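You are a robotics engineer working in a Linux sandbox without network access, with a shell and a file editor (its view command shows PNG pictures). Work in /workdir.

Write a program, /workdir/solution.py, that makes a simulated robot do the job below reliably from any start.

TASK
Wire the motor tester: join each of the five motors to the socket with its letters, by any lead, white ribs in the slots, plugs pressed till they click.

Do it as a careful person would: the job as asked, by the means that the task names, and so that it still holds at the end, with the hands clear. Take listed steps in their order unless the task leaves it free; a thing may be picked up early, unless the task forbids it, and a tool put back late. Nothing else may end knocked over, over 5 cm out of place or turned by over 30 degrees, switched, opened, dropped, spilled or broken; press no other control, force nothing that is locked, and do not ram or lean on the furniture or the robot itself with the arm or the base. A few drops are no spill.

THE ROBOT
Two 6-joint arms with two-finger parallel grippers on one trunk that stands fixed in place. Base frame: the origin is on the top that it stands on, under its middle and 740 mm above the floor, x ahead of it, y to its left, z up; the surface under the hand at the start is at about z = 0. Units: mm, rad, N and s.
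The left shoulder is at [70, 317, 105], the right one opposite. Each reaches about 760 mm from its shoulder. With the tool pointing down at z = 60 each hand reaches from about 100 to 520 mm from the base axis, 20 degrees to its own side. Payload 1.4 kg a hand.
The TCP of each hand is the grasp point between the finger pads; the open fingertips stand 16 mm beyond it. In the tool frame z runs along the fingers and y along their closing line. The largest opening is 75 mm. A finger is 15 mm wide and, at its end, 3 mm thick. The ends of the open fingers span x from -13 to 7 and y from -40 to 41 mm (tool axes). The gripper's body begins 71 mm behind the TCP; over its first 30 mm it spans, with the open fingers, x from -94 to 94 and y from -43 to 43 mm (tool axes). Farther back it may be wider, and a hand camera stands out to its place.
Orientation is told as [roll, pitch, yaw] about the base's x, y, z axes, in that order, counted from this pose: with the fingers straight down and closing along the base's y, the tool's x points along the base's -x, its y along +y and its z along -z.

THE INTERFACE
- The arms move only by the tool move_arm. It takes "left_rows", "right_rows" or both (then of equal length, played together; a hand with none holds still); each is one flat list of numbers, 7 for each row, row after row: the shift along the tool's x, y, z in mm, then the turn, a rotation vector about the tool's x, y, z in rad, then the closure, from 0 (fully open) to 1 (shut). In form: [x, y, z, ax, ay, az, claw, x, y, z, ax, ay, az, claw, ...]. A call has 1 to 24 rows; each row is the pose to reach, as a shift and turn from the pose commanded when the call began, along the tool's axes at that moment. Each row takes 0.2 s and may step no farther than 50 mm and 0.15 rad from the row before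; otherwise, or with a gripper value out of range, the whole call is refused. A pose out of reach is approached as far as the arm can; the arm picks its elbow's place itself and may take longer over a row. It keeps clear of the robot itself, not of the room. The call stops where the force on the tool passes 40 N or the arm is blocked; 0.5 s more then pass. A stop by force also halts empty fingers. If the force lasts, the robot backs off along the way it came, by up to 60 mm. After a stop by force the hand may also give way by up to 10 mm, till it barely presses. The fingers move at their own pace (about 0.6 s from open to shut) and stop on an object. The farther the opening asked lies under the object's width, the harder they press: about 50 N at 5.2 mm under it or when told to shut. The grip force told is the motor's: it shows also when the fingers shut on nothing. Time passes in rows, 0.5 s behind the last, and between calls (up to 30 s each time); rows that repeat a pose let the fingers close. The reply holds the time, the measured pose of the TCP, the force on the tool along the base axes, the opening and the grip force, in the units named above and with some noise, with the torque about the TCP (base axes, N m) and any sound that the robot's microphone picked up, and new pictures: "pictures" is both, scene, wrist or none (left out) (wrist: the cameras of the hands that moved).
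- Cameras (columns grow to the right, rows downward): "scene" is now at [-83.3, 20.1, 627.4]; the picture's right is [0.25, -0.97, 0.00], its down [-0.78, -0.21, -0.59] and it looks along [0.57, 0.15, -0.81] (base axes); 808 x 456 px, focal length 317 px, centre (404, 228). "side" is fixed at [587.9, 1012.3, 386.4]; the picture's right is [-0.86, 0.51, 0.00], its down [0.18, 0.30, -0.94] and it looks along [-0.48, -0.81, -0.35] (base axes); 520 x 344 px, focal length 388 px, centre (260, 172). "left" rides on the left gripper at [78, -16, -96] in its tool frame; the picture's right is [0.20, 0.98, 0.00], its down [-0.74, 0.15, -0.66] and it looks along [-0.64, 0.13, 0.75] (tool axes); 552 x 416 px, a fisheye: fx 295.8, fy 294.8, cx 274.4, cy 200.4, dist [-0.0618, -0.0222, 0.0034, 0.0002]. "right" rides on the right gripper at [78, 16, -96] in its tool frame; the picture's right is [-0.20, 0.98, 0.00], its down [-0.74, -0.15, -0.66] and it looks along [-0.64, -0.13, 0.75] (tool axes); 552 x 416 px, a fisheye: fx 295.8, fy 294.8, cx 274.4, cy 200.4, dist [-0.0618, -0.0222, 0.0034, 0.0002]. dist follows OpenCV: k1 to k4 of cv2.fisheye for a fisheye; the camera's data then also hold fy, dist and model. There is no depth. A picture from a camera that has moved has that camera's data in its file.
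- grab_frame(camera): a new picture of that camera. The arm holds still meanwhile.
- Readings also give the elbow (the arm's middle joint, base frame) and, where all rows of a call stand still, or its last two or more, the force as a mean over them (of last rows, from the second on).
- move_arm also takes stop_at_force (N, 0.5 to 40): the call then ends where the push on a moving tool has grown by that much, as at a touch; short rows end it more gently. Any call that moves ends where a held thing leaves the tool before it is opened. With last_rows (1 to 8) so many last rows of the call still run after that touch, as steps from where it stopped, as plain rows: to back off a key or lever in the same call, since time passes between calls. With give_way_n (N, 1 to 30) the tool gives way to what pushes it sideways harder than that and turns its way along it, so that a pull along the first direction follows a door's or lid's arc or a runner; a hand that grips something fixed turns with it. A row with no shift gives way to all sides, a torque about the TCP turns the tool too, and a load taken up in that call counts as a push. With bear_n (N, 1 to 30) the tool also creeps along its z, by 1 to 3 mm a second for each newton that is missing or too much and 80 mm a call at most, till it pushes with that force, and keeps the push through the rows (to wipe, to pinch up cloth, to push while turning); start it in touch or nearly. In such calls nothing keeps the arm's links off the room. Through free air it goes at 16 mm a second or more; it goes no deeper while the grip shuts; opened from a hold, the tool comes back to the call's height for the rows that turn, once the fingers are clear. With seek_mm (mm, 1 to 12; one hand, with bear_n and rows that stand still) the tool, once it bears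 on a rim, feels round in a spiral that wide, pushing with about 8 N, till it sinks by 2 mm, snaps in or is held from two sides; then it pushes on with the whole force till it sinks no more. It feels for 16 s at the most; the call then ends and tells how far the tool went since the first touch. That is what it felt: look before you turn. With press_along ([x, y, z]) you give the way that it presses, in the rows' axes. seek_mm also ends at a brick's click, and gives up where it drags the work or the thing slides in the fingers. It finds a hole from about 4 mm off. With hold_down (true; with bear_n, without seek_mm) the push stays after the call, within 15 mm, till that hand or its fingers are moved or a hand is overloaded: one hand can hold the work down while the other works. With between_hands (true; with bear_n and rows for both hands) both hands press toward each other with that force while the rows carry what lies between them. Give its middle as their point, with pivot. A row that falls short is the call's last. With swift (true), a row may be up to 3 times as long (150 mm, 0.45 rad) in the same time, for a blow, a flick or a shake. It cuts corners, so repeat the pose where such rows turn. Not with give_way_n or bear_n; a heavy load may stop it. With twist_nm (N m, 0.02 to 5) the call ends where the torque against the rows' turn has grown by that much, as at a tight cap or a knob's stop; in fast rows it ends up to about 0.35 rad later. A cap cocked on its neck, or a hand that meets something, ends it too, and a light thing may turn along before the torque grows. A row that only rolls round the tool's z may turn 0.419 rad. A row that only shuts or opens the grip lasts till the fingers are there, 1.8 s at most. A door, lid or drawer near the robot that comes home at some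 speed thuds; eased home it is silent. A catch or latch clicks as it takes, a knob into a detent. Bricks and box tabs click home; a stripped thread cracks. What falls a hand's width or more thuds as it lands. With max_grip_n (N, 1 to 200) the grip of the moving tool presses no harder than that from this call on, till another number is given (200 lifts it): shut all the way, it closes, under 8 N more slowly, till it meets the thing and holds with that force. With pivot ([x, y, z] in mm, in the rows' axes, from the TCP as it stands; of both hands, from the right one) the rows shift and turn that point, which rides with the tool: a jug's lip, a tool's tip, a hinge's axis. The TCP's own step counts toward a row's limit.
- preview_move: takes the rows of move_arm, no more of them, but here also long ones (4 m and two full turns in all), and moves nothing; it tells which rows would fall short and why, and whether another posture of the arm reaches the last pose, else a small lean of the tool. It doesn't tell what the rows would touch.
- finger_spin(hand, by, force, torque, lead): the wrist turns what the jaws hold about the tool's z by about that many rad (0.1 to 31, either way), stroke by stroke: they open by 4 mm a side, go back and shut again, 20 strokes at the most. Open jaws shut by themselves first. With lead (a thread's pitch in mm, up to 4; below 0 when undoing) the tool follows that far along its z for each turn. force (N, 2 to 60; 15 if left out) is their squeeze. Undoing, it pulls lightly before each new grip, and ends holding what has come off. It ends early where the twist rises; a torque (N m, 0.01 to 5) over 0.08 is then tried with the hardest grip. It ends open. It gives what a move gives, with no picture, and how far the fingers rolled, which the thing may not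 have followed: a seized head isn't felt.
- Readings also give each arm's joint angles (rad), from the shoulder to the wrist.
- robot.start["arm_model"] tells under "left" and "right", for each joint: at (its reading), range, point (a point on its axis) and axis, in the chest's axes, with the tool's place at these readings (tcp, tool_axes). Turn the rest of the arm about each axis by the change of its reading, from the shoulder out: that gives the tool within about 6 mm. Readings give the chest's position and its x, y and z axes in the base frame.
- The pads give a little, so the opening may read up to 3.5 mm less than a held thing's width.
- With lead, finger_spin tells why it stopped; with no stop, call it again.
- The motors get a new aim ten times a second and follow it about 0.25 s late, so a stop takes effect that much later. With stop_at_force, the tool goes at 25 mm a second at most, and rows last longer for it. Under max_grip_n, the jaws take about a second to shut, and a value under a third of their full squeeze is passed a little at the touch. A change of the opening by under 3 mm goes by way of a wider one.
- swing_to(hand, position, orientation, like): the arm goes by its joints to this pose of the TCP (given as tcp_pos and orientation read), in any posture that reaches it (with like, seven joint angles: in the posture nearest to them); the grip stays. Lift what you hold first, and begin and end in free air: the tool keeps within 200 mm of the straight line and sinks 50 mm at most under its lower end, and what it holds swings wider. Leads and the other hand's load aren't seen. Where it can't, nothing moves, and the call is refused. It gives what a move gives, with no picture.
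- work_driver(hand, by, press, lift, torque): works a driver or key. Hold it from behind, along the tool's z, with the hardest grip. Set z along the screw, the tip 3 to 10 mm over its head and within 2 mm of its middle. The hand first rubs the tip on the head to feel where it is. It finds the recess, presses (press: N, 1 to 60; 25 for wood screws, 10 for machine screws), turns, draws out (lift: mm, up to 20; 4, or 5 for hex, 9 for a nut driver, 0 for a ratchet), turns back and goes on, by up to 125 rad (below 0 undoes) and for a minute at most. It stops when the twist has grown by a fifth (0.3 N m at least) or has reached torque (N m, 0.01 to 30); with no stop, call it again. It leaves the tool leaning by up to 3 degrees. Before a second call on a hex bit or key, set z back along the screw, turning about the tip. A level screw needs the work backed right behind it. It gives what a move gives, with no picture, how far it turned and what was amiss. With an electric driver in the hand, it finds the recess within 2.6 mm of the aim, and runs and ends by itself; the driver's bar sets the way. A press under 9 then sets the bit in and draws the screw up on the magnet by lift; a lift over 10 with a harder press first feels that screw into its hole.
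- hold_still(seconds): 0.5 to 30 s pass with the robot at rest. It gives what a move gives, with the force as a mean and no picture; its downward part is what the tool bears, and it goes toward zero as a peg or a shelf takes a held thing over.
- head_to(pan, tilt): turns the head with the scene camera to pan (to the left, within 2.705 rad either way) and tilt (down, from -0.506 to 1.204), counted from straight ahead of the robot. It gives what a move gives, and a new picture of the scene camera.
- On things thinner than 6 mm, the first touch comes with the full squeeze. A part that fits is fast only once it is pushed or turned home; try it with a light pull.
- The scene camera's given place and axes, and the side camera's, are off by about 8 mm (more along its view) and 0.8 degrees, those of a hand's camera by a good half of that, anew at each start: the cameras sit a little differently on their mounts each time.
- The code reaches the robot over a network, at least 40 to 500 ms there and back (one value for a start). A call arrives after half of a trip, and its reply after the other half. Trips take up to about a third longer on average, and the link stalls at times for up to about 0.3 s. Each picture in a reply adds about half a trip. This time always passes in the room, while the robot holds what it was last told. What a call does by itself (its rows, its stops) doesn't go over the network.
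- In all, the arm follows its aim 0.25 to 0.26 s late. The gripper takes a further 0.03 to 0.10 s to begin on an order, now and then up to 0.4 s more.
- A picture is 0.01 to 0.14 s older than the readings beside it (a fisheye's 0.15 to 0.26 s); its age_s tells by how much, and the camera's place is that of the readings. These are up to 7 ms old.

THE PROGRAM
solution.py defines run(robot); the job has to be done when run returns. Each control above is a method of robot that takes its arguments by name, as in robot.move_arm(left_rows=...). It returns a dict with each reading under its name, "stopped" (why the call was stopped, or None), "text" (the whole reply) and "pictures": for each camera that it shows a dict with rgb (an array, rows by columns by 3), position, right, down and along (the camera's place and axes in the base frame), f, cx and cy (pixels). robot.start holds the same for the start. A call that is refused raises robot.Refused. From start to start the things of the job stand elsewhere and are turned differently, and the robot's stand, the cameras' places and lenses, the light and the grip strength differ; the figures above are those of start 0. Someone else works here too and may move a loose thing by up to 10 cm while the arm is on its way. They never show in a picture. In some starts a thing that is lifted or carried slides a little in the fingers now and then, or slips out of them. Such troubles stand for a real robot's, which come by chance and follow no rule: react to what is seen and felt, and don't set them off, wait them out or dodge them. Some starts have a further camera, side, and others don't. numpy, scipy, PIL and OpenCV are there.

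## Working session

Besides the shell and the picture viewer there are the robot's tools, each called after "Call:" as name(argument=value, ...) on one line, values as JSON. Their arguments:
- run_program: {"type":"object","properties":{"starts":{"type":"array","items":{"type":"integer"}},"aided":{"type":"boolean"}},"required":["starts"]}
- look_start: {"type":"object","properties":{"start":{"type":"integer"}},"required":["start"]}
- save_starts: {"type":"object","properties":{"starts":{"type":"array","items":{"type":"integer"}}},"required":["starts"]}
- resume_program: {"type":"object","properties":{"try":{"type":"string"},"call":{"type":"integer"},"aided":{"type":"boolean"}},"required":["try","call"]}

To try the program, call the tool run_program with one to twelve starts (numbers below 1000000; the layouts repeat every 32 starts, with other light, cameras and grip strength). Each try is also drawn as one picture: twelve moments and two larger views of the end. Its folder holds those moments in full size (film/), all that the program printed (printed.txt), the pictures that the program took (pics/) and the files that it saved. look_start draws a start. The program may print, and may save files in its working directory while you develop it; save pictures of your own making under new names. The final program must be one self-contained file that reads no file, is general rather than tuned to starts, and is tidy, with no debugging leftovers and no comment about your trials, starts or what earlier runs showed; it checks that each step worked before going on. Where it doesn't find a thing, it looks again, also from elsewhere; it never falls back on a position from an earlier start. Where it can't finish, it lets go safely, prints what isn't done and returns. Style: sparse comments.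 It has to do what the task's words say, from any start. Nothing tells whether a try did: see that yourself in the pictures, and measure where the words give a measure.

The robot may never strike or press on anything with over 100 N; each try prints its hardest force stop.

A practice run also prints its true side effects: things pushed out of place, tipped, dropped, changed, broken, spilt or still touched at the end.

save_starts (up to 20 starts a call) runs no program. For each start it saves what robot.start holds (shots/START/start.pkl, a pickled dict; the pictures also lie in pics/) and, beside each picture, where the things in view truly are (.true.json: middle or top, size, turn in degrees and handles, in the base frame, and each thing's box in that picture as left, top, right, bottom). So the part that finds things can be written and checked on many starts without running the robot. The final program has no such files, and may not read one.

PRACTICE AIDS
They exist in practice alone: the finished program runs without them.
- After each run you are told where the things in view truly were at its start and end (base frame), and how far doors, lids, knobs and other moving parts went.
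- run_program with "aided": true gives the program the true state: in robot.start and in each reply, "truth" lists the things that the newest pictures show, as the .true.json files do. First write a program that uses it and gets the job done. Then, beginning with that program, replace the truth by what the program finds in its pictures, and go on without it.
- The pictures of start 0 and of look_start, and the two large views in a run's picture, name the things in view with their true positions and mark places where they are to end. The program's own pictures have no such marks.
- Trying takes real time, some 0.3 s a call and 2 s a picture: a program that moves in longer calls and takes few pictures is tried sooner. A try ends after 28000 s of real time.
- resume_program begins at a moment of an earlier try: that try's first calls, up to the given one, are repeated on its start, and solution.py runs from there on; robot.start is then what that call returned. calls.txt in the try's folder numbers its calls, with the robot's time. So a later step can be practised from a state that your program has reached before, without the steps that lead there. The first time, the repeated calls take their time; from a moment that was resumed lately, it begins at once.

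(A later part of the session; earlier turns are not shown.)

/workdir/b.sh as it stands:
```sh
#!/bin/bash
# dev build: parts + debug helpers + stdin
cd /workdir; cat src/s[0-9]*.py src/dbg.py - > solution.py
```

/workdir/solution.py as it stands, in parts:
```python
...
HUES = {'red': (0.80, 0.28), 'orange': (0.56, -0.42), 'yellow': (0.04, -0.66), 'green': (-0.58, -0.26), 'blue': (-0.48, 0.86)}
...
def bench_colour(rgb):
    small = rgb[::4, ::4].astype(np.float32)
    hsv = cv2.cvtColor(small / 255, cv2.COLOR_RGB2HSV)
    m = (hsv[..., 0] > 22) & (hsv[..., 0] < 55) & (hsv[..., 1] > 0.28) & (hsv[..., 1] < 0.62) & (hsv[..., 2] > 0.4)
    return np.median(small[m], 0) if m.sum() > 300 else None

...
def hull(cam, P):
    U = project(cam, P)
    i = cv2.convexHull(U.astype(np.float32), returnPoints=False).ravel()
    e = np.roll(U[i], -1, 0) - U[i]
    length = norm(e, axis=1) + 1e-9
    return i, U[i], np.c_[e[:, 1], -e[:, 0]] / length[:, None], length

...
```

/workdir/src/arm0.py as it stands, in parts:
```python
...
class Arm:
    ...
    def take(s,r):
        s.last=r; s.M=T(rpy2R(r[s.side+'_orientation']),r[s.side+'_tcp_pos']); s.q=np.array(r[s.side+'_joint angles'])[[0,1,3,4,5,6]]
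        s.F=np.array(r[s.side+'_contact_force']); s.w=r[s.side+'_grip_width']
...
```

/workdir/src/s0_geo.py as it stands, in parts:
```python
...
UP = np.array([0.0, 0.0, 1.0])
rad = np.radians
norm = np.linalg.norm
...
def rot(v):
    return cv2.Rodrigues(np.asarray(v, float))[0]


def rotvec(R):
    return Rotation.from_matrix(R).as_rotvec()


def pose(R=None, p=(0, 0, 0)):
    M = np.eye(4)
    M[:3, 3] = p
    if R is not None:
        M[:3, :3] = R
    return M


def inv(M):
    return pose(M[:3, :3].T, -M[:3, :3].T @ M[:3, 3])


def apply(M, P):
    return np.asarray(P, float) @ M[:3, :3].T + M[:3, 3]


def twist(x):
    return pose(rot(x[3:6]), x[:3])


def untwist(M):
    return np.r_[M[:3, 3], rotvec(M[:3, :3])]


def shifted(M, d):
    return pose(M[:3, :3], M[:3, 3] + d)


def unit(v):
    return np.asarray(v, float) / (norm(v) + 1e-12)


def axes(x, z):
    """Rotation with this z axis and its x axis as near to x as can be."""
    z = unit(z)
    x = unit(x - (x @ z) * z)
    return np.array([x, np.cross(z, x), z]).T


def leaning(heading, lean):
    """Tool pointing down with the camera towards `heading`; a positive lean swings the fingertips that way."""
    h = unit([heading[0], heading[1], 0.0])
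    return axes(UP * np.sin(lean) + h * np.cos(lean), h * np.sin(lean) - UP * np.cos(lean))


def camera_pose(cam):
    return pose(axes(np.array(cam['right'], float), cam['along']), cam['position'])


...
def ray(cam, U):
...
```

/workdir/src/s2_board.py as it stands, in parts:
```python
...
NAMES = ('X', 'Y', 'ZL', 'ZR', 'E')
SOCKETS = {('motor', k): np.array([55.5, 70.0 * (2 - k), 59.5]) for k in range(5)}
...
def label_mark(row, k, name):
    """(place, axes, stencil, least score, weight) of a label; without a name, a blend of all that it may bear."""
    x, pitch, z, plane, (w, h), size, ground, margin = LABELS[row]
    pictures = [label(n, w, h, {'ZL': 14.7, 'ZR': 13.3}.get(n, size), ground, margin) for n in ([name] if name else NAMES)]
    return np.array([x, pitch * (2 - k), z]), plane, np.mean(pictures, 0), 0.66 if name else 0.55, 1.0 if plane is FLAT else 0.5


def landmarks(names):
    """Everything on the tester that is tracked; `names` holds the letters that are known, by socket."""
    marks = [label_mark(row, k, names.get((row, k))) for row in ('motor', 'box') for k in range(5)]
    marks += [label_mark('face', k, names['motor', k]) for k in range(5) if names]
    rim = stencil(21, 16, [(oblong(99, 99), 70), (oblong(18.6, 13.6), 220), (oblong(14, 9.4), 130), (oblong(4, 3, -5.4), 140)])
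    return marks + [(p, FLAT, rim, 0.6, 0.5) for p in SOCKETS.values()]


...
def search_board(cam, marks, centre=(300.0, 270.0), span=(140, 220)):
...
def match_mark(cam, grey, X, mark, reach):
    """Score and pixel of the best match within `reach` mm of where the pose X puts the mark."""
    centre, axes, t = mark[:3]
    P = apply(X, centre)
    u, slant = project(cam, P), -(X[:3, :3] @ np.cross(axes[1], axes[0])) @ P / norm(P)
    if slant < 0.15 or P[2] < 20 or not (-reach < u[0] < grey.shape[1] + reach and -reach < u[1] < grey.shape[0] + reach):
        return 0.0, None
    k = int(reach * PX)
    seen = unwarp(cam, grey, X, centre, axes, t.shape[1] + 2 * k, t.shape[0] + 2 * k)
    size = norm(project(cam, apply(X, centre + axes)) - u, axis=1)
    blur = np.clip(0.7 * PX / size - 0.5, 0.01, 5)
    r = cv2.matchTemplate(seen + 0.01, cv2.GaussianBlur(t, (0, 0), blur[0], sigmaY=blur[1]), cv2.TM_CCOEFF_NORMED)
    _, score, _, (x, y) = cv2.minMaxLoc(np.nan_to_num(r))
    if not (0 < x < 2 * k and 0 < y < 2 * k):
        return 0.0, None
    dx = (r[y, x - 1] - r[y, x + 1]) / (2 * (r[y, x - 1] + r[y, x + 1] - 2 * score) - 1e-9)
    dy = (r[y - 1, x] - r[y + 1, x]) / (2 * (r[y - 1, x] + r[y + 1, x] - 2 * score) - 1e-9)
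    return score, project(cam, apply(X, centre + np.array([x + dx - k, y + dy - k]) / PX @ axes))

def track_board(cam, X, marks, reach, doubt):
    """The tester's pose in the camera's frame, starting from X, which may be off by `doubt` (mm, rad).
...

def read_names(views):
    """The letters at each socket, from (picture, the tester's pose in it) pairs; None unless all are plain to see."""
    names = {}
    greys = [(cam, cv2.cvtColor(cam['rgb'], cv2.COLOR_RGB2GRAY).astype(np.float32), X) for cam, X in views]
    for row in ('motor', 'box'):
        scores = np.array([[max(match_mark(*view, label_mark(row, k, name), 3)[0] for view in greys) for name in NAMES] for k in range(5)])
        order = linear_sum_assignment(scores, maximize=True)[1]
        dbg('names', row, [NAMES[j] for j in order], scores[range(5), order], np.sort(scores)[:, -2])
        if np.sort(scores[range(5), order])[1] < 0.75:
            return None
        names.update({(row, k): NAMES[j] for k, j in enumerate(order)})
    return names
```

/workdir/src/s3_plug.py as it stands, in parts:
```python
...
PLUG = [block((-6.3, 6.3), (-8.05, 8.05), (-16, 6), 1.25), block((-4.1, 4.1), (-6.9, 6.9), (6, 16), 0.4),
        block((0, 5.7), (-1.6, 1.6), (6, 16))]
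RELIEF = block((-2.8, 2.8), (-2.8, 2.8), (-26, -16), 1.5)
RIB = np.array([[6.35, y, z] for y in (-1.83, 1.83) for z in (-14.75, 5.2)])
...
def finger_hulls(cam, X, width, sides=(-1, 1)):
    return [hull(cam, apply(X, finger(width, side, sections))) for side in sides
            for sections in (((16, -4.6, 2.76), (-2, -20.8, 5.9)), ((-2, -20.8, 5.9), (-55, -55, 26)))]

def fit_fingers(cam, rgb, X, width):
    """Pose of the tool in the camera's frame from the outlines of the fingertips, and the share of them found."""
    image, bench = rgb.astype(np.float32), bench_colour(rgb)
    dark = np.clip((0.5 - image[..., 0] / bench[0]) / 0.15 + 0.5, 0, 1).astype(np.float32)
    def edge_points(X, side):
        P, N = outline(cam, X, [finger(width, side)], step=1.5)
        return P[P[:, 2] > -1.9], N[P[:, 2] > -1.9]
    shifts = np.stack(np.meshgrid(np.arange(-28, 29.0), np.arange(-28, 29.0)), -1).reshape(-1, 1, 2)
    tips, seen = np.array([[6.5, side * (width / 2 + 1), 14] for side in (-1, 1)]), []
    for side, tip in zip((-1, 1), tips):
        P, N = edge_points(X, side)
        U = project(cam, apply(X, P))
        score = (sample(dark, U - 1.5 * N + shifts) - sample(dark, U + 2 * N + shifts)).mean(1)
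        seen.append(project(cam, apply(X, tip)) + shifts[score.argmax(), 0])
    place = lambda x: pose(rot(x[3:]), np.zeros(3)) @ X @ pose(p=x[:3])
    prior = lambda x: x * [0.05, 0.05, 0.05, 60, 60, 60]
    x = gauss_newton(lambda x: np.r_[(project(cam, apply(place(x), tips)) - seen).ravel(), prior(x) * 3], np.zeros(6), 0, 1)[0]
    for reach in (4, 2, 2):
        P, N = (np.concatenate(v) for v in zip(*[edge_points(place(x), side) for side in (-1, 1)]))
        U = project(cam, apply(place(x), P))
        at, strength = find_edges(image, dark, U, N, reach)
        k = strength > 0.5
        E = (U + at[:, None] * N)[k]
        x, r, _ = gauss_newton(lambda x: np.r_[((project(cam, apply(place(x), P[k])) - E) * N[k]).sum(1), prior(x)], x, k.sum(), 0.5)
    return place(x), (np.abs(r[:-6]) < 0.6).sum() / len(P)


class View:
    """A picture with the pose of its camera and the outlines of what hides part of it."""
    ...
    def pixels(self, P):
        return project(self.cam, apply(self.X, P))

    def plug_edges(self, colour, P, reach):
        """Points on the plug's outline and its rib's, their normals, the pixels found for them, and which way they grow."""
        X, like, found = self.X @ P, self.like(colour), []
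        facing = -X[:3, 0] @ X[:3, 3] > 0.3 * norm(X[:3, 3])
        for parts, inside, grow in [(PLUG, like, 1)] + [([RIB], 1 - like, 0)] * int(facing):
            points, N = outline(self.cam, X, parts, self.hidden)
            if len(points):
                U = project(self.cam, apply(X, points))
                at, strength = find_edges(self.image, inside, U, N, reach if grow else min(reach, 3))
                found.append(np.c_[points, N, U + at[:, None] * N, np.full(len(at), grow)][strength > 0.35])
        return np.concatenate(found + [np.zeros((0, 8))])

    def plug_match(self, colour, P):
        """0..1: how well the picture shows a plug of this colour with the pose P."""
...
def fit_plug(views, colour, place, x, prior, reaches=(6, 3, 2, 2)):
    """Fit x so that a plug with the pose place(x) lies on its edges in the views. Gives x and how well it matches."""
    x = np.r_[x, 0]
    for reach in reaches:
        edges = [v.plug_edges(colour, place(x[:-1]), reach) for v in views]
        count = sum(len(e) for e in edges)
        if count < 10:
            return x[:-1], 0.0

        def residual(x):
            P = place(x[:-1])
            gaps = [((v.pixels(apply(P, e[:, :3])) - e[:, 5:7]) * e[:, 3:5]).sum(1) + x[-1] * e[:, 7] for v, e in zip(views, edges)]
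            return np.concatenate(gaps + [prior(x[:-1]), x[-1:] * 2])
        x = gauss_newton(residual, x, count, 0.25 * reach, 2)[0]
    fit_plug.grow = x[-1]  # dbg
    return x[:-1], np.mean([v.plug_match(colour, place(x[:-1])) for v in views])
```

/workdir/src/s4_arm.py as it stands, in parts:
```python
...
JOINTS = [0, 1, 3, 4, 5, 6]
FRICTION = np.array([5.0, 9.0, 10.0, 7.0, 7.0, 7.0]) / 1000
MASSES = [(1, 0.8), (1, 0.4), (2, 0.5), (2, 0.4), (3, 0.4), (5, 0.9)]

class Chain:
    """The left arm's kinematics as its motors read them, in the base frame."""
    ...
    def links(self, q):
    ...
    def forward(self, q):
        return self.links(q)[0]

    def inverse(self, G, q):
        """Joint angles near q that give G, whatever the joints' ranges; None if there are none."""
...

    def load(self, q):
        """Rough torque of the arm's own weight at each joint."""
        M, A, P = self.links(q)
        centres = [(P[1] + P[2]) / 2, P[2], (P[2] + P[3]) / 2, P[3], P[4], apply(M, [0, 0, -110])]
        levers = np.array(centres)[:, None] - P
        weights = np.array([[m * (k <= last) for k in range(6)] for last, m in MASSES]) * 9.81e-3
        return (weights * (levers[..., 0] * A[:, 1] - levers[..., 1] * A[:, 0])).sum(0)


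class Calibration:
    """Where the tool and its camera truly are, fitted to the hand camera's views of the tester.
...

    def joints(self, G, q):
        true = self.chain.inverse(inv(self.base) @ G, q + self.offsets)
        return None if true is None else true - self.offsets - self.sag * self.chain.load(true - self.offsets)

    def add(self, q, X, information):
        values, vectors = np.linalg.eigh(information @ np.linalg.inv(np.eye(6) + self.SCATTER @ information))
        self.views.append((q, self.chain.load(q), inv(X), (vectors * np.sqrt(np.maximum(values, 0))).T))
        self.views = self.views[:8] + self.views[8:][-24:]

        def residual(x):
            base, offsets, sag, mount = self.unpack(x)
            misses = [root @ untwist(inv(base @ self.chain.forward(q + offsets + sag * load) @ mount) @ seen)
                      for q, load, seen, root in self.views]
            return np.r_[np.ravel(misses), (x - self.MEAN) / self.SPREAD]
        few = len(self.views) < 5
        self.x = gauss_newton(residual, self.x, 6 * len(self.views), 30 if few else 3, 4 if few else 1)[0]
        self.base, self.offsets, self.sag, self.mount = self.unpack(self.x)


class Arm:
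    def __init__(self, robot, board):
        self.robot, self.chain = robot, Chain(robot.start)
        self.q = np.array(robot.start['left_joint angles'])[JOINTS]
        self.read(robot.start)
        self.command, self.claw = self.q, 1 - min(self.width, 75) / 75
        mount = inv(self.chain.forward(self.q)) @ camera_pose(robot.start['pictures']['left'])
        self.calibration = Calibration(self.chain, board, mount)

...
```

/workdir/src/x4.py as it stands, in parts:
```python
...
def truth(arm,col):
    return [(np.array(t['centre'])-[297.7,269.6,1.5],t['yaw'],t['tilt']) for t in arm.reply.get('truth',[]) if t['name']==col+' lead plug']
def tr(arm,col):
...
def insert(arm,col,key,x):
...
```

```bash
cd /workdir; python - <<'EOF'
s=open('src/s2_board.py').read()
a=s.index("def read_names")
s=s[:a]+'''def read_names(views):
    """The letters at each socket, from (picture, the tester's pose in it) pairs; None unless they are plain to see."""
    names = {}
    greys = [(cam, cv2.cvtColor(cam['rgb'], cv2.COLOR_RGB2GRAY).astype(np.float32), X) for cam, X in views]
    for row in ('motor', 'box'):
        marks = [label_mark(row, k, name) for k in range(5) for name in NAMES]
        scores = np.array([[match_mark(*view, m, 3)[0] for m in marks] for view in greys]).reshape(-1, 5, 5)
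        order = linear_sum_assignment((scores ** 3).sum(0), maximize=True)[1]
        if not len(scores) or np.sort(scores.max(0)[range(5), order])[1] < 0.78:
            return None
        names.update({(row, k): NAMES[j] for k, j in enumerate(order)})
    return names

'''
s=s.replace("""    if slant < 0.15 or P[2] < 20 or not (-reach < u[0] < grey.shape[1] + reach and -reach < u[1] < grey.shape[0] + reach):
""","""    margin = 8 - 2 * reach if reach > 4 else 8
    if slant < 0.15 or P[2] < 20 or min(*u, *(grey.shape[::-1] - u)) < margin:
""")
open('src/s2_board.py','w').write(s)

s=open('src/s3_plug.py').read()
s=s.replace('''    def plug_edges(''','''    def patches(self, colour):
        """Where patches of this colour and of about a plug's size are, if they lie on something."""
        mask = cv2.morphologyEx(np.uint8(self.like(colour) > 0.5), cv2.MORPH_CLOSE, np.ones((7, 7), np.uint8))
        _, _, stats, centres = cv2.connectedComponentsWithStats(mask)
        found = []
        for area, centre in zip(stats[1:, cv2.CC_STAT_AREA], centres[1:]):
            eye, d = self.C[:3, 3], self.C[:3, :3] @ ray(self.cam, centre)
            if area < 25 or d[2] > -0.3:
                continue
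            line = eye + np.arange(60.0, 700, 2)[:, None] * d
            p = line[np.argmax(line[:, 2] < support(line) + 7)]
            if 70 < area * (norm(p - eye) / self.cam['f']) ** 2 < 1500:
                found.append(p)
        return found

    def plug_edges(''')
s=s.replace("    fit_plug.grow = x[-1]  # dbg\n","")
s+='''def refit_plug(view, colour, P, stiffness=(0.02, 0.02, 0.02, 2, 2, 2), reaches=(6, 3, 2, 2)):
    x, match = fit_plug([view], colour, lambda x: P @ twist(x), np.zeros(6), lambda x: x * stiffness, reaches)
    return P @ twist(x), match


def slid(view, P, height):
    """The pose P moved along the line of sight to this height."""
    d = P[:3, 3] - view.C[:3, 3]
    return shifted(P, d * (height - P[2, 3]) / d[2])


def height_over_support(P):
    corners = apply(P, np.concatenate(PLUG))
    return (corners[:, 2] - support(corners)).min()


def grounded(view, P):
    """One picture tells distance poorly, so a plug that seems to be near a surface is taken to lie on it."""
    gap = height_over_support(P)
    return slid(view, P, P[2, 3] - gap) if -14 < gap < 9 else P


def identify_plug(view, colour, p, earlier=()):
    """The pose of the plug whose patch is at p, and how well it matches this view and the earlier ones."""
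    fits = []
    for roll in range(4):
        guesses = [pose(rot([0, 0, yaw]) @ rot([0, dip, 0]) @ axes(UP, [1, 0, 0]) @ rot([0, 0, roll * np.pi / 2]), p)
                   for yaw in rad(np.arange(0, 360, 20)) for dip in rad([0, 30, 60])]
        guesses = [grounded(view, slid(view, P, P[2, 3] - 0.5 * height_over_support(P))) for P in guesses]
        guesses.sort(key=lambda P: -view.plug_match(colour, P))
        fits += [refit_plug(view, colour, P) for P in guesses[:7]]
    rated = []
    for P, match in sorted(fits, key=lambda f: -f[1])[:10]:
        doubt = np.clip((abs(height_over_support(P)) - 8) / 200, 0, 0.05)
        P = grounded(view, P)
        matches = [refit_plug(v, colour, P, (0.1, 0.1, 0.1, 60, 60, 60))[1] for v in earlier]
        rated.append((P, np.mean([match] + matches) - doubt))
    return max(rated, key=lambda f: f[1])


class Hold:
    """How a plug sits between the fingers: its middle, its swing about the closing line, and its roll in quarter turns."""
    HINGE = np.array([2.5, 0.0, -15.3])

    def __init__(self, middle, swing, roll):
        self.middle, self.swing, self.roll = np.array(middle, float), swing, roll
        self.pose = pose(rot([0, swing, 0]) @ rot([0, 0, roll * np.pi / 2]), middle)
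        self.nose = apply(self.pose, [0, 0, 16])
        self.width = 12.6 if roll % 2 else 16.1

    @classmethod
    def by_tail(cls, swing, roll, depth=6.0):
        """The hold from which the plug turns upright into the middle of the pads."""
        side = np.clip(swing / rad(30), -1, 1)
        return cls([0.5 * side - 1, 0, depth] - rot([0, swing, 0]) @ (cls.HINGE * [side, 0, 1]), swing, roll)

    def hinge(self, side):
        """The point of the tool about which the plug turns when its nose is pushed from this side."""
        return self.middle + rot([0, self.swing, 0]) @ (self.HINGE * [side, 0, 1])

    def swung(self, swing):
        hinge = self.hinge(np.sign(self.swing - swing))
        return Hold(hinge + rot([0, swing - self.swing, 0]) @ (self.middle - hinge), swing, self.roll)


def fit_hold(view, colour, guesses):
    """The best hold near any of these, from a view in the tool's frame, and how well it matches."""
    fits = []
    for g in guesses:
        def place(x):
            R = rot([0, g.swing + x[3], 0]) @ rot([x[4], 0, 0]) @ rot([0, 0, g.roll * np.pi / 2 + x[5]])
            return pose(R, g.middle - 10 * g.pose[:3, 2] + x[:3] + 10 * R[:, 2])
        x, match = fit_plug([view], colour, place, np.zeros(6), lambda x: x * [0.05, 0.5, 0.15, 1.5, 10, 10])
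        swing = g.swing + x[3]
        fits.append((Hold(apply(place(x), [0, 0, 16]) - rot([0, swing, 0]) @ [0, 0, 16], swing, g.roll), match))
    return max(fits, key=lambda f: f[1])


'''
open('src/s3_plug.py','w').write(s)

s=open('src/s2_board.py').read()
s=s.replace("PX = 2\n","""PX = 2
SOLIDS = np.array([[(-117.5, -180, -9), (113, 180, 4)], [(-101.5, -132.5, 0), (-34.5, 132.5, 31)]]
                  + [[(40, y - 22, 0), (84, y + 22, 49)] for y in range(-140, 141, 70)]
                  + [[(84, y - 4, 22), (106, y + 4, 31)] for y in range(-140, 141, 70)]
                  + [[p - (6.8, 9.3, 11), p + (6.8, 9.3, 0)] for p in SOCKETS.values()], float)


def support(P):
    \"\"\"Height of the bench, plate, box or motor under each point.\"\"\"
    over = ((P[:, None, :2] > SOLIDS[:7, 0, :2]) & (P[:, None, :2] < SOLIDS[:7, 1, :2])).all(-1)
    return (over * SOLIDS[:7, 1, 2]).max(1)

""")
open('src/s2_board.py','w').write(s)

s=open('src/s4_arm.py').read()
s=s.replace("MASSES =","STIFFNESS = np.array([80.0, 80, 80, 10, 10, 10]) * 1000\nMASSES =")
s=s.replace('''    def load(self, q):''','''    def seed(self, G):
        """Joint angles to start the search for G from."""
        out = np.arctan2(*(G[:3, 3] - self.points[0])[1::-1])
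        return np.array([-out, 0.2, 1.9, 1.2, np.pi / 2, (np.arctan2(G[1, 0], G[0, 0]) - out) % (2 * np.pi) - np.pi])

    def room(self, q):
        """How much nearer (mm) the hand may come to its own shoulder."""
        M, _, (foot, shoulder, elbow, *_) = self.links(q)
        camera, tcp, *sides = apply(M, [[78, -16, -96], [0, 0, 0], [0, 40, -85], [0, -40, -85]])
        return min(norm(camera - shoulder) - 75, from_segment(camera, shoulder, elbow) - 62,
                   from_segment(tcp, foot * [1, 1, 0], foot) - 102, *(from_segment(p, shoulder, elbow) - 73 for p in sides))

    def slack(self, q):
        """Distance of the joints from their nearest stop."""
        return min((q - self.range[:, 0]).min(), (self.range[:, 1] - q).min())

    def load(self, q):''')
a=s.index("    def joints(self, G, q):"); b=s.index("    def add(")
s=s[:a]+'''    def joints(self, G):
        G = inv(self.base) @ G
        true = self.chain.inverse(G, self.chain.seed(G))
        return None if true is None else true - self.offsets - self.sag * self.chain.load(true - self.offsets)

'''+s[b:]
a=s.index("class Arm:")
s=s[:a]+'''class Blocked(Exception):
    """The arm was stopped or could not get where it was sent."""


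class Arm:
    def __init__(self, robot, board):
        self.robot, self.chain, self.sounds = robot, Chain(robot.start), ''
        self.read(robot.start)
        self.command, self.claw = self.q, 1 - min(self.width, 75) / 75
        mount = inv(self.chain.forward(self.q)) @ camera_pose(robot.start['pictures']['left'])
        self.calibration = Calibration(self.chain, board, mount)
        self.synchronise()

    def read(self, reply):
        R = Rotation.from_euler('xyz', reply['left_orientation']).as_matrix() @ np.diag([-1.0, 1, -1])
        q = np.array(reply['left_joint angles'])[JOINTS]
        exact = self.chain.inverse(pose(R, reply['left_tcp_pos']), q)
        self.q = q if exact is None else exact
        self.width, self.reply = reply['left_grip_width'], reply
        self.picture = reply['pictures'].get('left')
        self.sounds += str(reply.get('heard') or '')

    def synchronise(self):
        """Make the commanded pose, from which rows count, the one that was last read."""
        self.command, reply = self.q, self.reply
        try:
            self.read(self.robot.swing_to(hand='left', position=reply['left_tcp_pos'], orientation=reply['left_orientation'],
                                          like=reply['left_joint angles']))
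        except self.robot.Refused:
            dbg('swing refused')
            pass

    @property
    def tool(self):
        return self.calibration.tool(self.q)

    @property
    def foot(self):
        return apply(self.calibration.base, self.chain.points[0]) * [1, 1, 0]

    def reaches(self, G, slack=0.04):
        q = self.calibration.joints(G)
        return q is not None and self.chain.slack(q) > slack and self.chain.room(q) > 0

    def eased(self, G):
        """A pose near G that the arm can take."""
        for _ in range(25):
            q, out = self.calibration.joints(G), unit((G[:3, 3] - self.foot) * [1, 1, 0])
            if q is None:
                G = pose(rot(np.cross(out, UP) * 0.08) @ G[:3, :3], G[:3, 3] - 8 * out)
            elif q[3] > self.chain.range[3, 1] - 0.03:
                G = pose(rot(np.cross(out, UP) * (q[3] - self.chain.range[3, 1] + 0.04)) @ G[:3, :3], G[:3, 3])
            elif self.chain.room(q) < 4:
                G = shifted(G, out * (8 - self.chain.room(q)))
            else:
                break
        return G

    def follow(self, path, width=None, look=False, rest=0, **options):
        """Run through these joint angles."""
        if width is not None:
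            self.claw = 1 - width / 75
        path = list(path) + [path[-1]] * (rest + 2 * look)
        while path:
            part, path = path[:24], path[24:]
            back = inv(self.chain.forward(self.command))
            rows = [float(v) for q in part for v in (*untwist(back @ self.chain.forward(q)), self.claw)]
            self.read(self.robot.move_arm(left_rows=rows, pictures='wrist' if look and not path else 'none', **options))
            self.command = part[-1]
            if self.reply['stopped'] or 'out of reach' in self.reply['text']:
                reason = self.reply['stopped'] or 'out of reach'
                self.synchronise()
                raise Blocked(reason)

    def between(self, a, b, step=35.0, turn=0.13):
        """Joint angles from a to b, close enough to each other to be rows."""
        n = 1
        while True:
            path = [a + (b - a) * k / n for k in range(n + 1)]
            poses = [self.chain.forward(q) for q in path]
            moves = np.array([untwist(inv(u) @ v) for u, v in zip(poses, poses[1:])])
            over = max(norm(moves[:, :3], axis=1).max() / step, norm(moves[:, 3:], axis=1).max() / turn)
            if over <= 1:
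                return path[1:]
            n = max(n + 1, int(n * over))

    def aim(self, q, start, force):
        """The command that brings the soft joints from `start` to rest at q, with the fingertips exerting this force."""
        M, A, P = self.chain.links(q + self.calibration.offsets)
        torque = np.cross(A, apply(M, [0, 0, 30]) - P) @ (force @ self.calibration.base[:3, :3])
        q = q + FRICTION * np.clip((q - start) / 0.0015, -1, 1) + torque / STIFFNESS
        return np.clip(q, self.chain.range[:, 0] + 0.004, self.chain.range[:, 1] - 0.004)

    def go(self, poses, step=35.0, turn=0.13, forces=None, **options):
        """Move through these poses of the tool; step and turn, per row, may be given for each of them."""
        path, last, n = [self.command], self.q, len(poses)
        forces = np.zeros((n, 3)) if forces is None else forces
        for G, force, s, t in zip(poses, forces, np.broadcast_to(step, n), np.broadcast_to(turn, n)):
            q = self.calibration.joints(G)
            if q is None:
                raise Blocked('out of reach')
            path += self.between(path[-1], self.aim(q, last, force), s, t)
            last = q
        self.follow(path[1:], **options)

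    def route(self, G, height):
        """Poses that lead up from here, across at this height, and to above G."""
        ends = [self.eased(shifted(M, UP * max(0, height - M[2, 3]))) for M in (self.tool, G)]
        a, b = (self.calibration.joints(M) for M in ends)
        if a is None or b is None:
            raise Blocked('out of reach')
        n = int(np.abs(b - a).max() / 0.45) + 1
        across = [self.calibration.tool(a + (b - a) * k / n) for k in range(1, n)]
        return [ends[0]] + [self.eased(shifted(M, UP * max(0, height - M[2, 3]))) for M in across] + [ends[1]]

    def travel(self, G, height, **options):
        poses = self.route(G, height)
        self.go(poses + [G], step=[35] * len(poses) + [22], **options)

    def grip(self, width, **options):
        self.follow([self.command], width=width, rest=1, **options)


'''
open('src/s4_arm.py','w').write(s)
s=open('src/s0_geo.py').read()
s=s.replace('''def axes(x, z):''','''def from_segment(p, a, b):
    return norm(p - a - np.clip((p - a) @ (b - a) / ((b - a) @ (b - a)), 0, 1) * (b - a))


def heading(angle):
    return np.array([np.cos(angle), np.sin(angle), 0.0])


def axes(x, z):''').replace('''def leaning(heading, lean):
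    """Tool pointing down with the camera towards `heading`; a positive lean swings the fingertips that way."""
    h = unit([heading[0], heading[1], 0.0])''','''def leaning(towards, lean):
    """Tool pointing down with the camera on this side; a positive lean swings the fingertips that way."""
    h = unit([towards[0], towards[1], 0.0])''')
open('src/s0_geo.py','w').write(s)
EOF
cat > src/s5_plan.py <<'EOF'
# ---------------------------------------------------------------- planning
SOCKET_AXES = axes(np.array([-1.0, 0, 0]), -UP)
WALLS = ([(np.array([x, side * 132.5, 0]), np.array([0, -side, 0.0])) for side in (1, -1) for x in (-86, -68, -48)]
         + [(np.array([x, y, 0]), np.array([n, 0, 0.0])) for x, n in ((-34.5, -1), (-101.5, 1)) for y in range(-100, 101, 50)])
HINGE_HEIGHT = 43.0
LEAD_REACH = 270.0


def fingertips(width):
    """Points on the fingers' last 18 mm."""
    return np.array([[x, side * (width / 2 + y), z] for side in (-1, 1)
                     for z, back, thick in ((16, -4.6, 2.8), (7, -13, 4.4), (-2, -21, 5.9))
                     for x in np.linspace(6.5, back, 3) for y in (0, thick)])


def hand(width):
    """Points on the rest of the hand and its camera."""
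    fingers = [[x, side * (width / 2 + y), z] for side in (-1, 1) for z, back, thick in ((-19, -32, 12), (-37, -43, 19), (-55, -60, 26))
               for x in np.linspace(6.5, back, 4) for y in (0, thick)]
    body = [[x, y, z] for x in (-94, -68, -42, -16, 10) for y in (-43, -20, 0, 20, 43) for z in (-71, -101, -190)]
    camera = [[x, y, z] for x in (40, 64, 92) for y in (-30, -2) for z in (-82, -110)]
    return np.array(fingers + body + camera, float)


def seated_pose(socket, depth=10.0):
    return pose(SOCKET_AXES, SOCKETS[socket] + (16 - depth) * UP)


class Planner:
    def __init__(self, arm, seated):
        self.arm, self.seated = arm, seated

    def clearance(self, P):
        """Least distance of these points from the tester, the seated plugs, the arm's foot and the mast."""
        solids = np.array([*SOLIDS] + [[SOCKETS[s] - (6.3, 8, 0), SOCKETS[s] + (6.3, 8, 32)] for s in self.seated])
        d = np.maximum(solids[:, 0] - P[:, None], P[:, None] - solids[:, 1])
        gaps = [(norm(np.maximum(d, 0), axis=-1) + np.minimum(d.max(-1), 0)).min(), P[:, 2].min()]
        mast = self.arm.calibration.base[:3, 3]
        for centre, radius, top in ((self.arm.foot, 45, 130), (mast, 54, 55), (mast, 34, 600)):
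            gaps.append(np.maximum(norm(P[:, :2] - centre[:2], axis=1) - radius, P[:, 2] - top).min())
        return min(gaps)

    def crowding(self, G, width):
        """0 where the hand has ample room, over 1 where it would touch something."""
        P = apply(G, hand(width))
        sign = np.minimum(P[:, 0] - 140 - 0.55 * P[:, 2], 310 - np.abs(P[:, 1])).max()
        return max(0, 1 - self.clearance(P) / 12) + np.clip(sign / 60, 0, 0.5)

    def swings(self, socket, roll):
        """The swings at which a plug held with this roll can be pressed into the socket."""
        good = []
        for swing in rad(np.arange(-24, 25, 4)):
            hold = Hold.by_tail(swing, roll, 10)
            poses = [seated_pose(socket, d) @ inv(hold.pose) for d in (-15, 10, 28)]
            if all(self.arm.reaches(G) for G in poses) and self.crowding(poses[1], 24) < 0.8:
                good.append(swing)
        return good

    def pivot_path(self, hold, goal, wall, lean):
        """Tool poses that turn the plug to the swing `goal` with its nose against the wall."""
        (point, inward), side = wall, np.sign(hold.swing - goal)
        first = -side * lean if abs(hold.swing - goal) > rad(35) else -goal
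        slant = side * (hold.swing + first)
        poses = []
        for t in np.linspace(1, 0, int(slant / rad(8)) + 2):
            angle = slant * t
            height = HINGE_HEIGHT - 31 * (1 - np.cos(angle)) - 2 * np.sin(angle) + 6 * np.sin(angle) * (1 - np.cos(angle))
            R = leaning(side * inward, first + (-goal - first) * np.clip(1 - 3 * t, 0, 1))
            back = 31.3 * np.sin(angle) + (hold.width < 14) * 1.8 + 3.5 * np.cos(angle)
            poses.append(pose(R, point - back * inward + height * UP - R @ hold.hinge(side)))
        return poses, slant

    def pivot(self, hold, goal, start, socket, anchor):
        """The best wall to turn the plug against: (cost, tool poses, direction of the push), or None."""
        options = []
        for wall in WALLS:
            if anchor is not None and norm((wall[0] - anchor)[:2]) > LEAD_REACH:
                continue
            detour = norm((wall[0] - start)[:2]) + 0.5 * norm((wall[0] - SOCKETS[socket])[:2])
            for lean in rad([20, 10, 0] if abs(hold.swing - goal) > rad(35) else [0]):
                poses, slant = self.pivot_path(hold, goal, wall, lean)
                options.append((detour / 300 + 2.5 * max(0, slant - rad(50)), poses, wall[1]))
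        best = None
        for cost, poses, inward in sorted(options, key=lambda o: o[0]):
            if best and cost > best[0]:
                break
            keys = [shifted(poses[0], -7 * inward), poses[-2], shifted(poses[-1], 14 * inward)]
            if all(self.arm.reaches(G, 0.03) for G in keys):
                crowding = max(self.crowding(G, 16) for G in (poses[0], poses[-2], poses[-1]))
                if crowding < 1 and (not best or cost + crowding < best[0]):
                    best = cost + crowding, poses, inward
        return best

    def grasp_pose(self, P, swing, roll):
        """(tool pose, hold, cost) for a plug with the pose P, or None."""
        closing = P[:3, :3] @ rot([0, 0, -roll * np.pi / 2])[:, 1]
        for turn in rad([0, 8, -8, 16, -16, 24, -24, 32, -32]):
            if abs((rot(P[:3, 2] * turn) @ closing)[2]) < 0.22:
                break
        else:
            return None
        hold = Hold.by_tail(swing, roll)
        G = P @ pose(rot([0, 0, turn])) @ inv(hold.pose)
        if -G[2, 2] < np.cos(rad(27)):
            return None
        for lift in np.arange(0, 7, 0.5):
            if self.clearance(apply(shifted(G, lift * UP), np.r_[fingertips(24), fingertips(16)])) > 0.4:
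                G = shifted(G, lift * UP)
                return G, Hold(apply(inv(G), P[:3, 3]), swing, roll), abs(turn) + max(0, lift - 2.5) / 4
        return None

    def grasps(self, P):
        """(cost, tool pose, hold) of every way to take the plug."""
        found = []
        for roll in range(4):
            for swing in rad(np.arange(-110, 111, 5)):
                grasp = self.grasp_pose(P, swing, roll)
                if grasp is None:
                    continue
                G, hold, cost = grasp
                crowding = self.crowding(G, 26)
                if crowding < 1 and self.arm.reaches(G, 0.05) and self.arm.reaches(shifted(G, 30 * UP), 0.02):
                    steep = max(0, np.arccos(-G[2, 2]) - rad(21))
                    found.append((cost + crowding + 0.8 * abs(swing) + 3 * steep + 0.1 * (roll % 2), G, hold))
        return sorted(found, key=lambda g: g[0])

    def choose(self, P, socket, anchor):
        """(cost, hold, whether the plug can then be plugged in) of the best grasp, or None."""
        grasps, swings, best, tried = self.grasps(P), {}, None, set()
        for cost, G, hold in grasps:
            if hold.roll not in swings:
                swings[hold.roll] = self.swings(socket, hold.roll)
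            if not swings[hold.roll] or hold.roll in tried:
                continue
            tried.add(hold.roll)
            if not fits(hold.swing, swings[hold.roll]):
                pivot = self.pivot(hold, middle_swing(swings[hold.roll]), P[:3, 3], socket, anchor)
                if pivot is None:
                    continue
                cost += 0.5 * pivot[0] + 0.3 * (hold.swing < 0)
            cost += 0.1 * max(0, 5 - len(swings[hold.roll]))
            if best is None or cost < best[0]:
                best = cost, hold, True
        return best or (grasps and (grasps[0][0] + 5, grasps[0][2], False)) or None

    def lookout(self, p, towards):
        """A tool pose from which the camera sees the point p well, with its side as near to `towards` as may be."""
        options = []
        for angle in rad(np.arange(0, 360, 20)):
            h = heading(angle)
            for height in (70, 100, 130):
                G = self.arm.eased(pose(leaning(h, rad(8)), p + height * UP - 22 * h))
                if self.arm.reaches(G, 0.02) and self.clearance(apply(G, np.r_[fingertips(40), hand(40)])) > 15:
                    camera = G @ self.arm.calibration.mount
                    sight = self.clearance(p + np.linspace(0.12, 0.6, 12)[:, None] * (camera[:3, 3] - p))
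                    off = np.arccos(unit(apply(inv(camera), p)) @ [0, -0.3, 0.95])
                    options.append((height / 80 + max(0, 10 - sight) / 4 + 3 * max(0, off - 0.2) - 0.5 * h @ towards, G))
                    break
        return min(options, key=lambda o: o[0])[1] if options else None

    def resting_place(self, hold, anchor, others):
        """A tool pose that lays the held plug down across the line to the arm's foot, where it can be taken from either side."""
        here, side, options = self.arm.tool, np.sign(hold.swing) or 1, []
        lean = side * np.clip(np.pi / 2 - abs(hold.swing), rad(-20), rad(22))
        for x in range(-120, 101, 20):
            for y in range(-320, 321, 20):
                p = np.array([x, y, 0.0])
                span = 200 if anchor is None else norm((p - anchor)[:2])
                if span > LEAD_REACH or abs(y) < 205 and abs(x) > 10:
                    continue
                inward = np.arctan2(*(self.arm.foot - p)[1::-1])
                for turn in rad([-103, 103]):
                    h = heading(inward + turn)
                    natural = here[:3, 0] * side if anchor is None else unit((p - anchor) * [1, 1, 0])
                    near = min([norm((p - o)[:2]) for o in others] + [60])
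                    cost = (norm((p - here[:3, 3])[:2]) / 200 - side * h @ natural + max(0, 190 - span) / 60
                            + (60 - near) / 15 + 0.7 * (abs(y) < 205))
                    options.append((cost, p, h))
        for _, p, h in sorted(options, key=lambda o: o[0])[:80]:
            R = leaning(h, lean)
            G = pose(R, p - R @ hold.middle)
            P = apply(G, np.r_[fingertips(24), apply(hold.pose, np.concatenate(PLUG))])
            G = shifted(G, UP * (0.5 - (P[:, 2] - support(P)).min()))
            if G[2, 3] < 55 and self.arm.reaches(G) and self.crowding(G, 26) < 0.3:
                return G
        return None


def fits(swing, swings):
    return min(abs(swing - s) for s in swings) < rad(5)


def middle_swing(swings):
    """The swing nearest to straight that leaves some room to both sides."""
    low, high = min(swings) + rad(6), max(swings) - rad(6)
    return np.clip(0, low, high) if low < high else (low + high) / 2


EOF
cat > src/s6_job.py <<'EOF'
# ---------------------------------------------------------------- the job
LIGHT_GRIP, FIRM_GRIP = 3, 40
CARRY_HEIGHT, CLEAR_HEIGHT = 145.0, 200.0
SURVEY = [((-45, 80, 150), 180), ((-45, -100, 150), 160), ((-70, -260, 140), 130), ((-70, 260, 140), 215), ((-20, 0, 130), 180)]
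SEARCH = [((-10, 270, 150), 270), ((-10, -270, 150), 90), ((-110, 300, 150), 200), ((-110, -300, 150), 140), ((-45, 0, 170), 180),
          ((90, 110, 170), 200), ((90, -110, 170), 160), ((-150, 200, 150), 270), ((-150, -200, 150), 90)]


class Failed(Exception):
    """A step did not work; the plug has to be looked for again."""


class Wiring:
    def __init__(self, robot):
        self.robot, self.marks = robot, landmarks({})
        self.seated, self.sightings, self.bench = {}, {colour: [] for colour in HUES}, None
        self.arm = Arm(robot, self.find_tester())
        self.plan = Planner(self.arm, self.seated)
        self.calibrate()

    # ---- seeing
    def find_tester(self):
        picture, (pan, tilt) = self.robot.start['pictures']['scene'], self.robot.start['head pan, tilt']
        best = search_board(picture, self.marks)
        for turn in (0.25, 0.5, -0.2):
            if best[0] > 0.7:
                break
            best = max(best, search_board(self.robot.head_to(pan=pan + turn, tilt=tilt)['pictures']['scene'], self.marks),
                       key=lambda b: b[0])
        if best[0] < 0.35:
            raise Failed('the tester is not in sight')
        return best[1]

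    def visit(self, place, angle, **options):
        G = self.arm.eased(pose(leaning(heading(rad(angle)), 0), place))
        self.arm.travel(G, CLEAR_HEIGHT if self.seated else CARRY_HEIGHT, look=True, **options)

    def calibrate(self):
        """Look over the tester and the leads; fit the camera's mount and the arm's errors, and read the letters."""
        arm, c, shots, fixes = self.arm, self.arm.calibration, [], []
        for place, angle in SURVEY:
            self.visit(place, angle, width=30)
            shots.append((arm.q, arm.picture))
        colours = [b for b in (bench_colour(p['rgb']) for _, p in shots) if b is not None]
        self.bench = np.median(colours, 0)
        X, share = fit_fingers(arm.picture, np.max([p['rgb'] for _, p in shots], 0), inv(c.mount), arm.width, self.bench)
        if share > 0.5:
            c.first_mount = c.mount = inv(X)
        dbg('fingers', share, c.mount[:3, 3], self.bench)
        for k in [0, 1, 4, 2, 3] + list(range(5, 5 + len(SEARCH))):
            if k >= len(shots):
                self.visit(*SEARCH[(k - 1) % len(SEARCH)])
                shots.append((arm.q, arm.picture))
            q, picture = shots[k]
            reach, doubt = (30, (15, 0.07)) if len(fixes) < 2 else (12, (6, 0.03))
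            fix = track_board(picture, inv(c.tool(q) @ c.mount), self.marks, reach, doubt)
            dbg('  cal', k, fix and fix[2], fix and untwist(inv(c.tool(q) @ c.mount) @ inv(fix[0])) * [1, 1, 1, 57, 57, 57])
            if fix and fix[2] >= 6:
                c.add(q, *fix[:2])
                fixes.append((picture, fix[0]))
            self.names = read_names(fixes) if k >= 3 and k != 4 and len(fixes) >= 3 else None
            if self.names:
                break
        else:
            raise Failed("the tester's letters can't be read")
        self.marks = landmarks(self.names)
        for q, picture in shots:
            self.note(View(picture, c.tool(q) @ c.mount, self.bench, finger_hulls(picture, inv(c.mount), arm.width)))

    def note(self, view):
        """Remember where loose plugs show in this view."""
        taken = view.pixels(np.array([seated_pose(s)[:3, 3] + 5 * UP for s in self.seated]).reshape(-1, 3))
        for colour, places in self.sightings.items():
            if list(self.seated.values()).count(colour) < 2:
                for p in view.patches(colour):
                    limit = 14 * view.cam['f'] / norm(p - view.C[:3, 3])
                    if abs(p[0]) < 300 and abs(p[1]) < 430 and not (norm(taken - view.pixels(p), axis=1) < limit).any():
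                        places[:] = [p] + [o for o in places if norm(o - p) > 24]

    def view(self, held=False):
        """The last picture, placed by the tester where that shows; with the tool's pose by the same reckoning."""
        arm, c = self.arm, self.arm.calibration
        C = arm.tool @ c.mount
        fix = track_board(arm.picture, inv(C), self.marks, 4, (1.5, 0.008)) or track_board(arm.picture, inv(C), self.marks, 9, (4, 0.02))
        dbg('   fix', fix and fix[2], fix and untwist(inv(C) @ inv(fix[0])) * [1, 1, 1, 57, 57, 57], 'lag', (arm.q - arm.command) * 1000)
        if fix and fix[2] >= 4:
            c.add(arm.q, *fix[:2])
        self.seen_tool = inv(fix[0]) @ inv(c.mount) if fix else arm.tool
        view = View(arm.picture, arm.tool @ c.mount, self.bench, finger_hulls(arm.picture, inv(c.mount), arm.width))
        if not held:
            self.note(view)
        return view

    def see_hold(self, colour, guesses):
        arm = self.arm
        if not 10 < arm.width < 17.5:
            raise Failed(f'the fingers stand {arm.width} mm apart')
        mount = arm.calibration.mount
        view = View(arm.picture, mount, self.bench, finger_hulls(arm.picture, inv(mount), arm.width, (-1,)))
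        hold, match = fit_hold(view, colour, guesses)
        dbg('  held', hold.middle, round(deg(hold.swing)), hold.roll, round(match, 2), 'w', arm.width, arm.reply['left_finger_force'], truth(self, colour))
        snap(view, hold.pose, f'held {match:.2f}')
        if match < 0.35:
            raise Failed('no plug shows between the fingers')
        return hold

    def examine(self, colour, p, anchor):
        """Poses of the loose plugs of this colour about p, from close by."""
        arm, views = self.arm, []
        towards = np.array([0, -np.sign(p[1]), 0]) if anchor is None else unit(arm.foot - p * [1, 1, 0])
        for look in range(3):
            G = self.plan.lookout(p, towards)
            if G is None:
                break
            arm.travel(G, (CLEAR_HEIGHT if self.seated else CARRY_HEIGHT) if look == 0 else G[2, 3] + 30, width=40, look=True)
            self.sightings[colour] = [o for o in self.sightings[colour] if norm(o - p) > 35]
            before = list(self.sightings[colour])
            view = self.view()
            near = [o for o in self.sightings[colour] if not any(o is b for b in before) and norm(o - p) < 110]
            near.sort(key=lambda o: norm(o - p))
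            found = [identify_plug(view, colour, o, views) for o in near[:2]]
            for P, m in found:  # dbg
                dbg('  plug', P[:3, 3], 'nose', P[:3, 2], 'rib', P[:3, 0], round(m, 2), truth(self, colour)); snap(view, P, f'plug {m:.2f}')
            sure = [P for P, match in found if match > (0.72 if look == 0 else 0.5) and (look or P[2, 0] > 0.9)]
            if sure:
                return sure
            if not near or look and max(m for _, m in found) < 0.35:
                break
            p, views = near[0], views + [view]
            turns = [rot([0, 0, a]) @ G[:3, 0] for a in rad([80, -80])]
            towards = max(turns, key=lambda h: h @ (arm.foot - p))
        self.sightings[colour] = [o for o in self.sightings[colour] if norm(o - p) > 35]
        return []

    def find(self, colour, anchor):
        """Poses of loose plugs of this colour: first where they were last seen, then anywhere."""
        centre = anchor if anchor is not None else np.mean(self.sightings[colour] or [np.zeros(3)], 0)
        places = sorted(SEARCH, key=lambda s: norm((s[0] - centre)[:2]))
        for place in [None] + places:
            if place:
                self.visit(*place, width=40)
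                self.view()
            for _ in range(4):
                likely = [p for p in self.sightings[colour] if anchor is None or norm(p - anchor) < 380]
                if not likely:
                    break
                found = self.examine(colour, likely[0], anchor)
                if found:
                    return found
        raise Failed(f'no loose {colour} plug is in sight')

    # ---- handling
    def pick(self, colour, P, hold, force):
        """Take the plug, looking twice more on the way down."""
        arm = self.arm
        for height, width in ((34, 36), (13, 26)):
            G = self.plan.grasp_pose(P, hold.swing, hold.roll)
            if G is None:
                raise Failed('no room for the fingers')
            G = shifted(G[0], height * UP)
            if height > 20:
                arm.travel(G, G[2, 3] + 35, width=width, look=True)
            else:
                arm.go([G], step=12, width=width, look=True)
            view = self.view()
            lying = abs(height_over_support(P)) < 1
            starts = [P] + [slid(view, pose(P[:3, :3], o), P[2, 3]) for o in view.patches(colour) if norm(o - P[:3, 3]) < 22]
            Q, match = max((refit_plug(view, colour, S, (0.05, 0.05, 0.05, 6, 6, 12)) for S in starts), key=lambda f: f[1])
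            dbg('  near', Q[:3, 3], Q[:3, 2], Q[:3, 0], round(match, 2), 'gap', round(height_over_support(Q), 1), truth(self, colour))
            snap(view, Q, f'near {match:.2f}')
            if match < 0.45:
                raise Failed('the plug is not where it was')
            P = grounded(view, Q) if lying else Q
        grasp = self.plan.grasp_pose(P, hold.swing, hold.roll)
        if grasp is None:
            raise Failed('no room for the fingers')
        G, hold, _ = grasp
        arm.go([G], step=5, rest=1)
        dbg('  down', (arm.tool - G)[:3, 3], hold.middle, arm.reply['left_contact_force'])
        arm.grip(0, max_grip_n=force)
        if arm.width > 17.5:
            dbg('  stalled', arm.width)
            arm.go([shifted(arm.tool, 1.2 * UP)], rest=1)
            arm.grip(0)
        if not 10 < arm.width < 17.5:
            raise Failed(f'the fingers closed to {arm.width} mm')
        arm.go([arm.eased(shifted(G, 40 * UP))], step=14, look=True)
        self.sightings[colour] = [o for o in self.sightings[colour] if norm(o - P[:3, 3]) > 24]
        rolls = [hold.roll] if abs(arm.width + 0.3 - hold.width) < 1.8 else [(hold.roll + 1) % 4, (hold.roll + 3) % 4]
        return self.see_hold(colour, [Hold(hold.middle + [d, 0, 0], hold.swing, roll) for roll in rolls for d in (0, -3, 3)])

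    def stand_up(self, colour, hold, socket, anchor):
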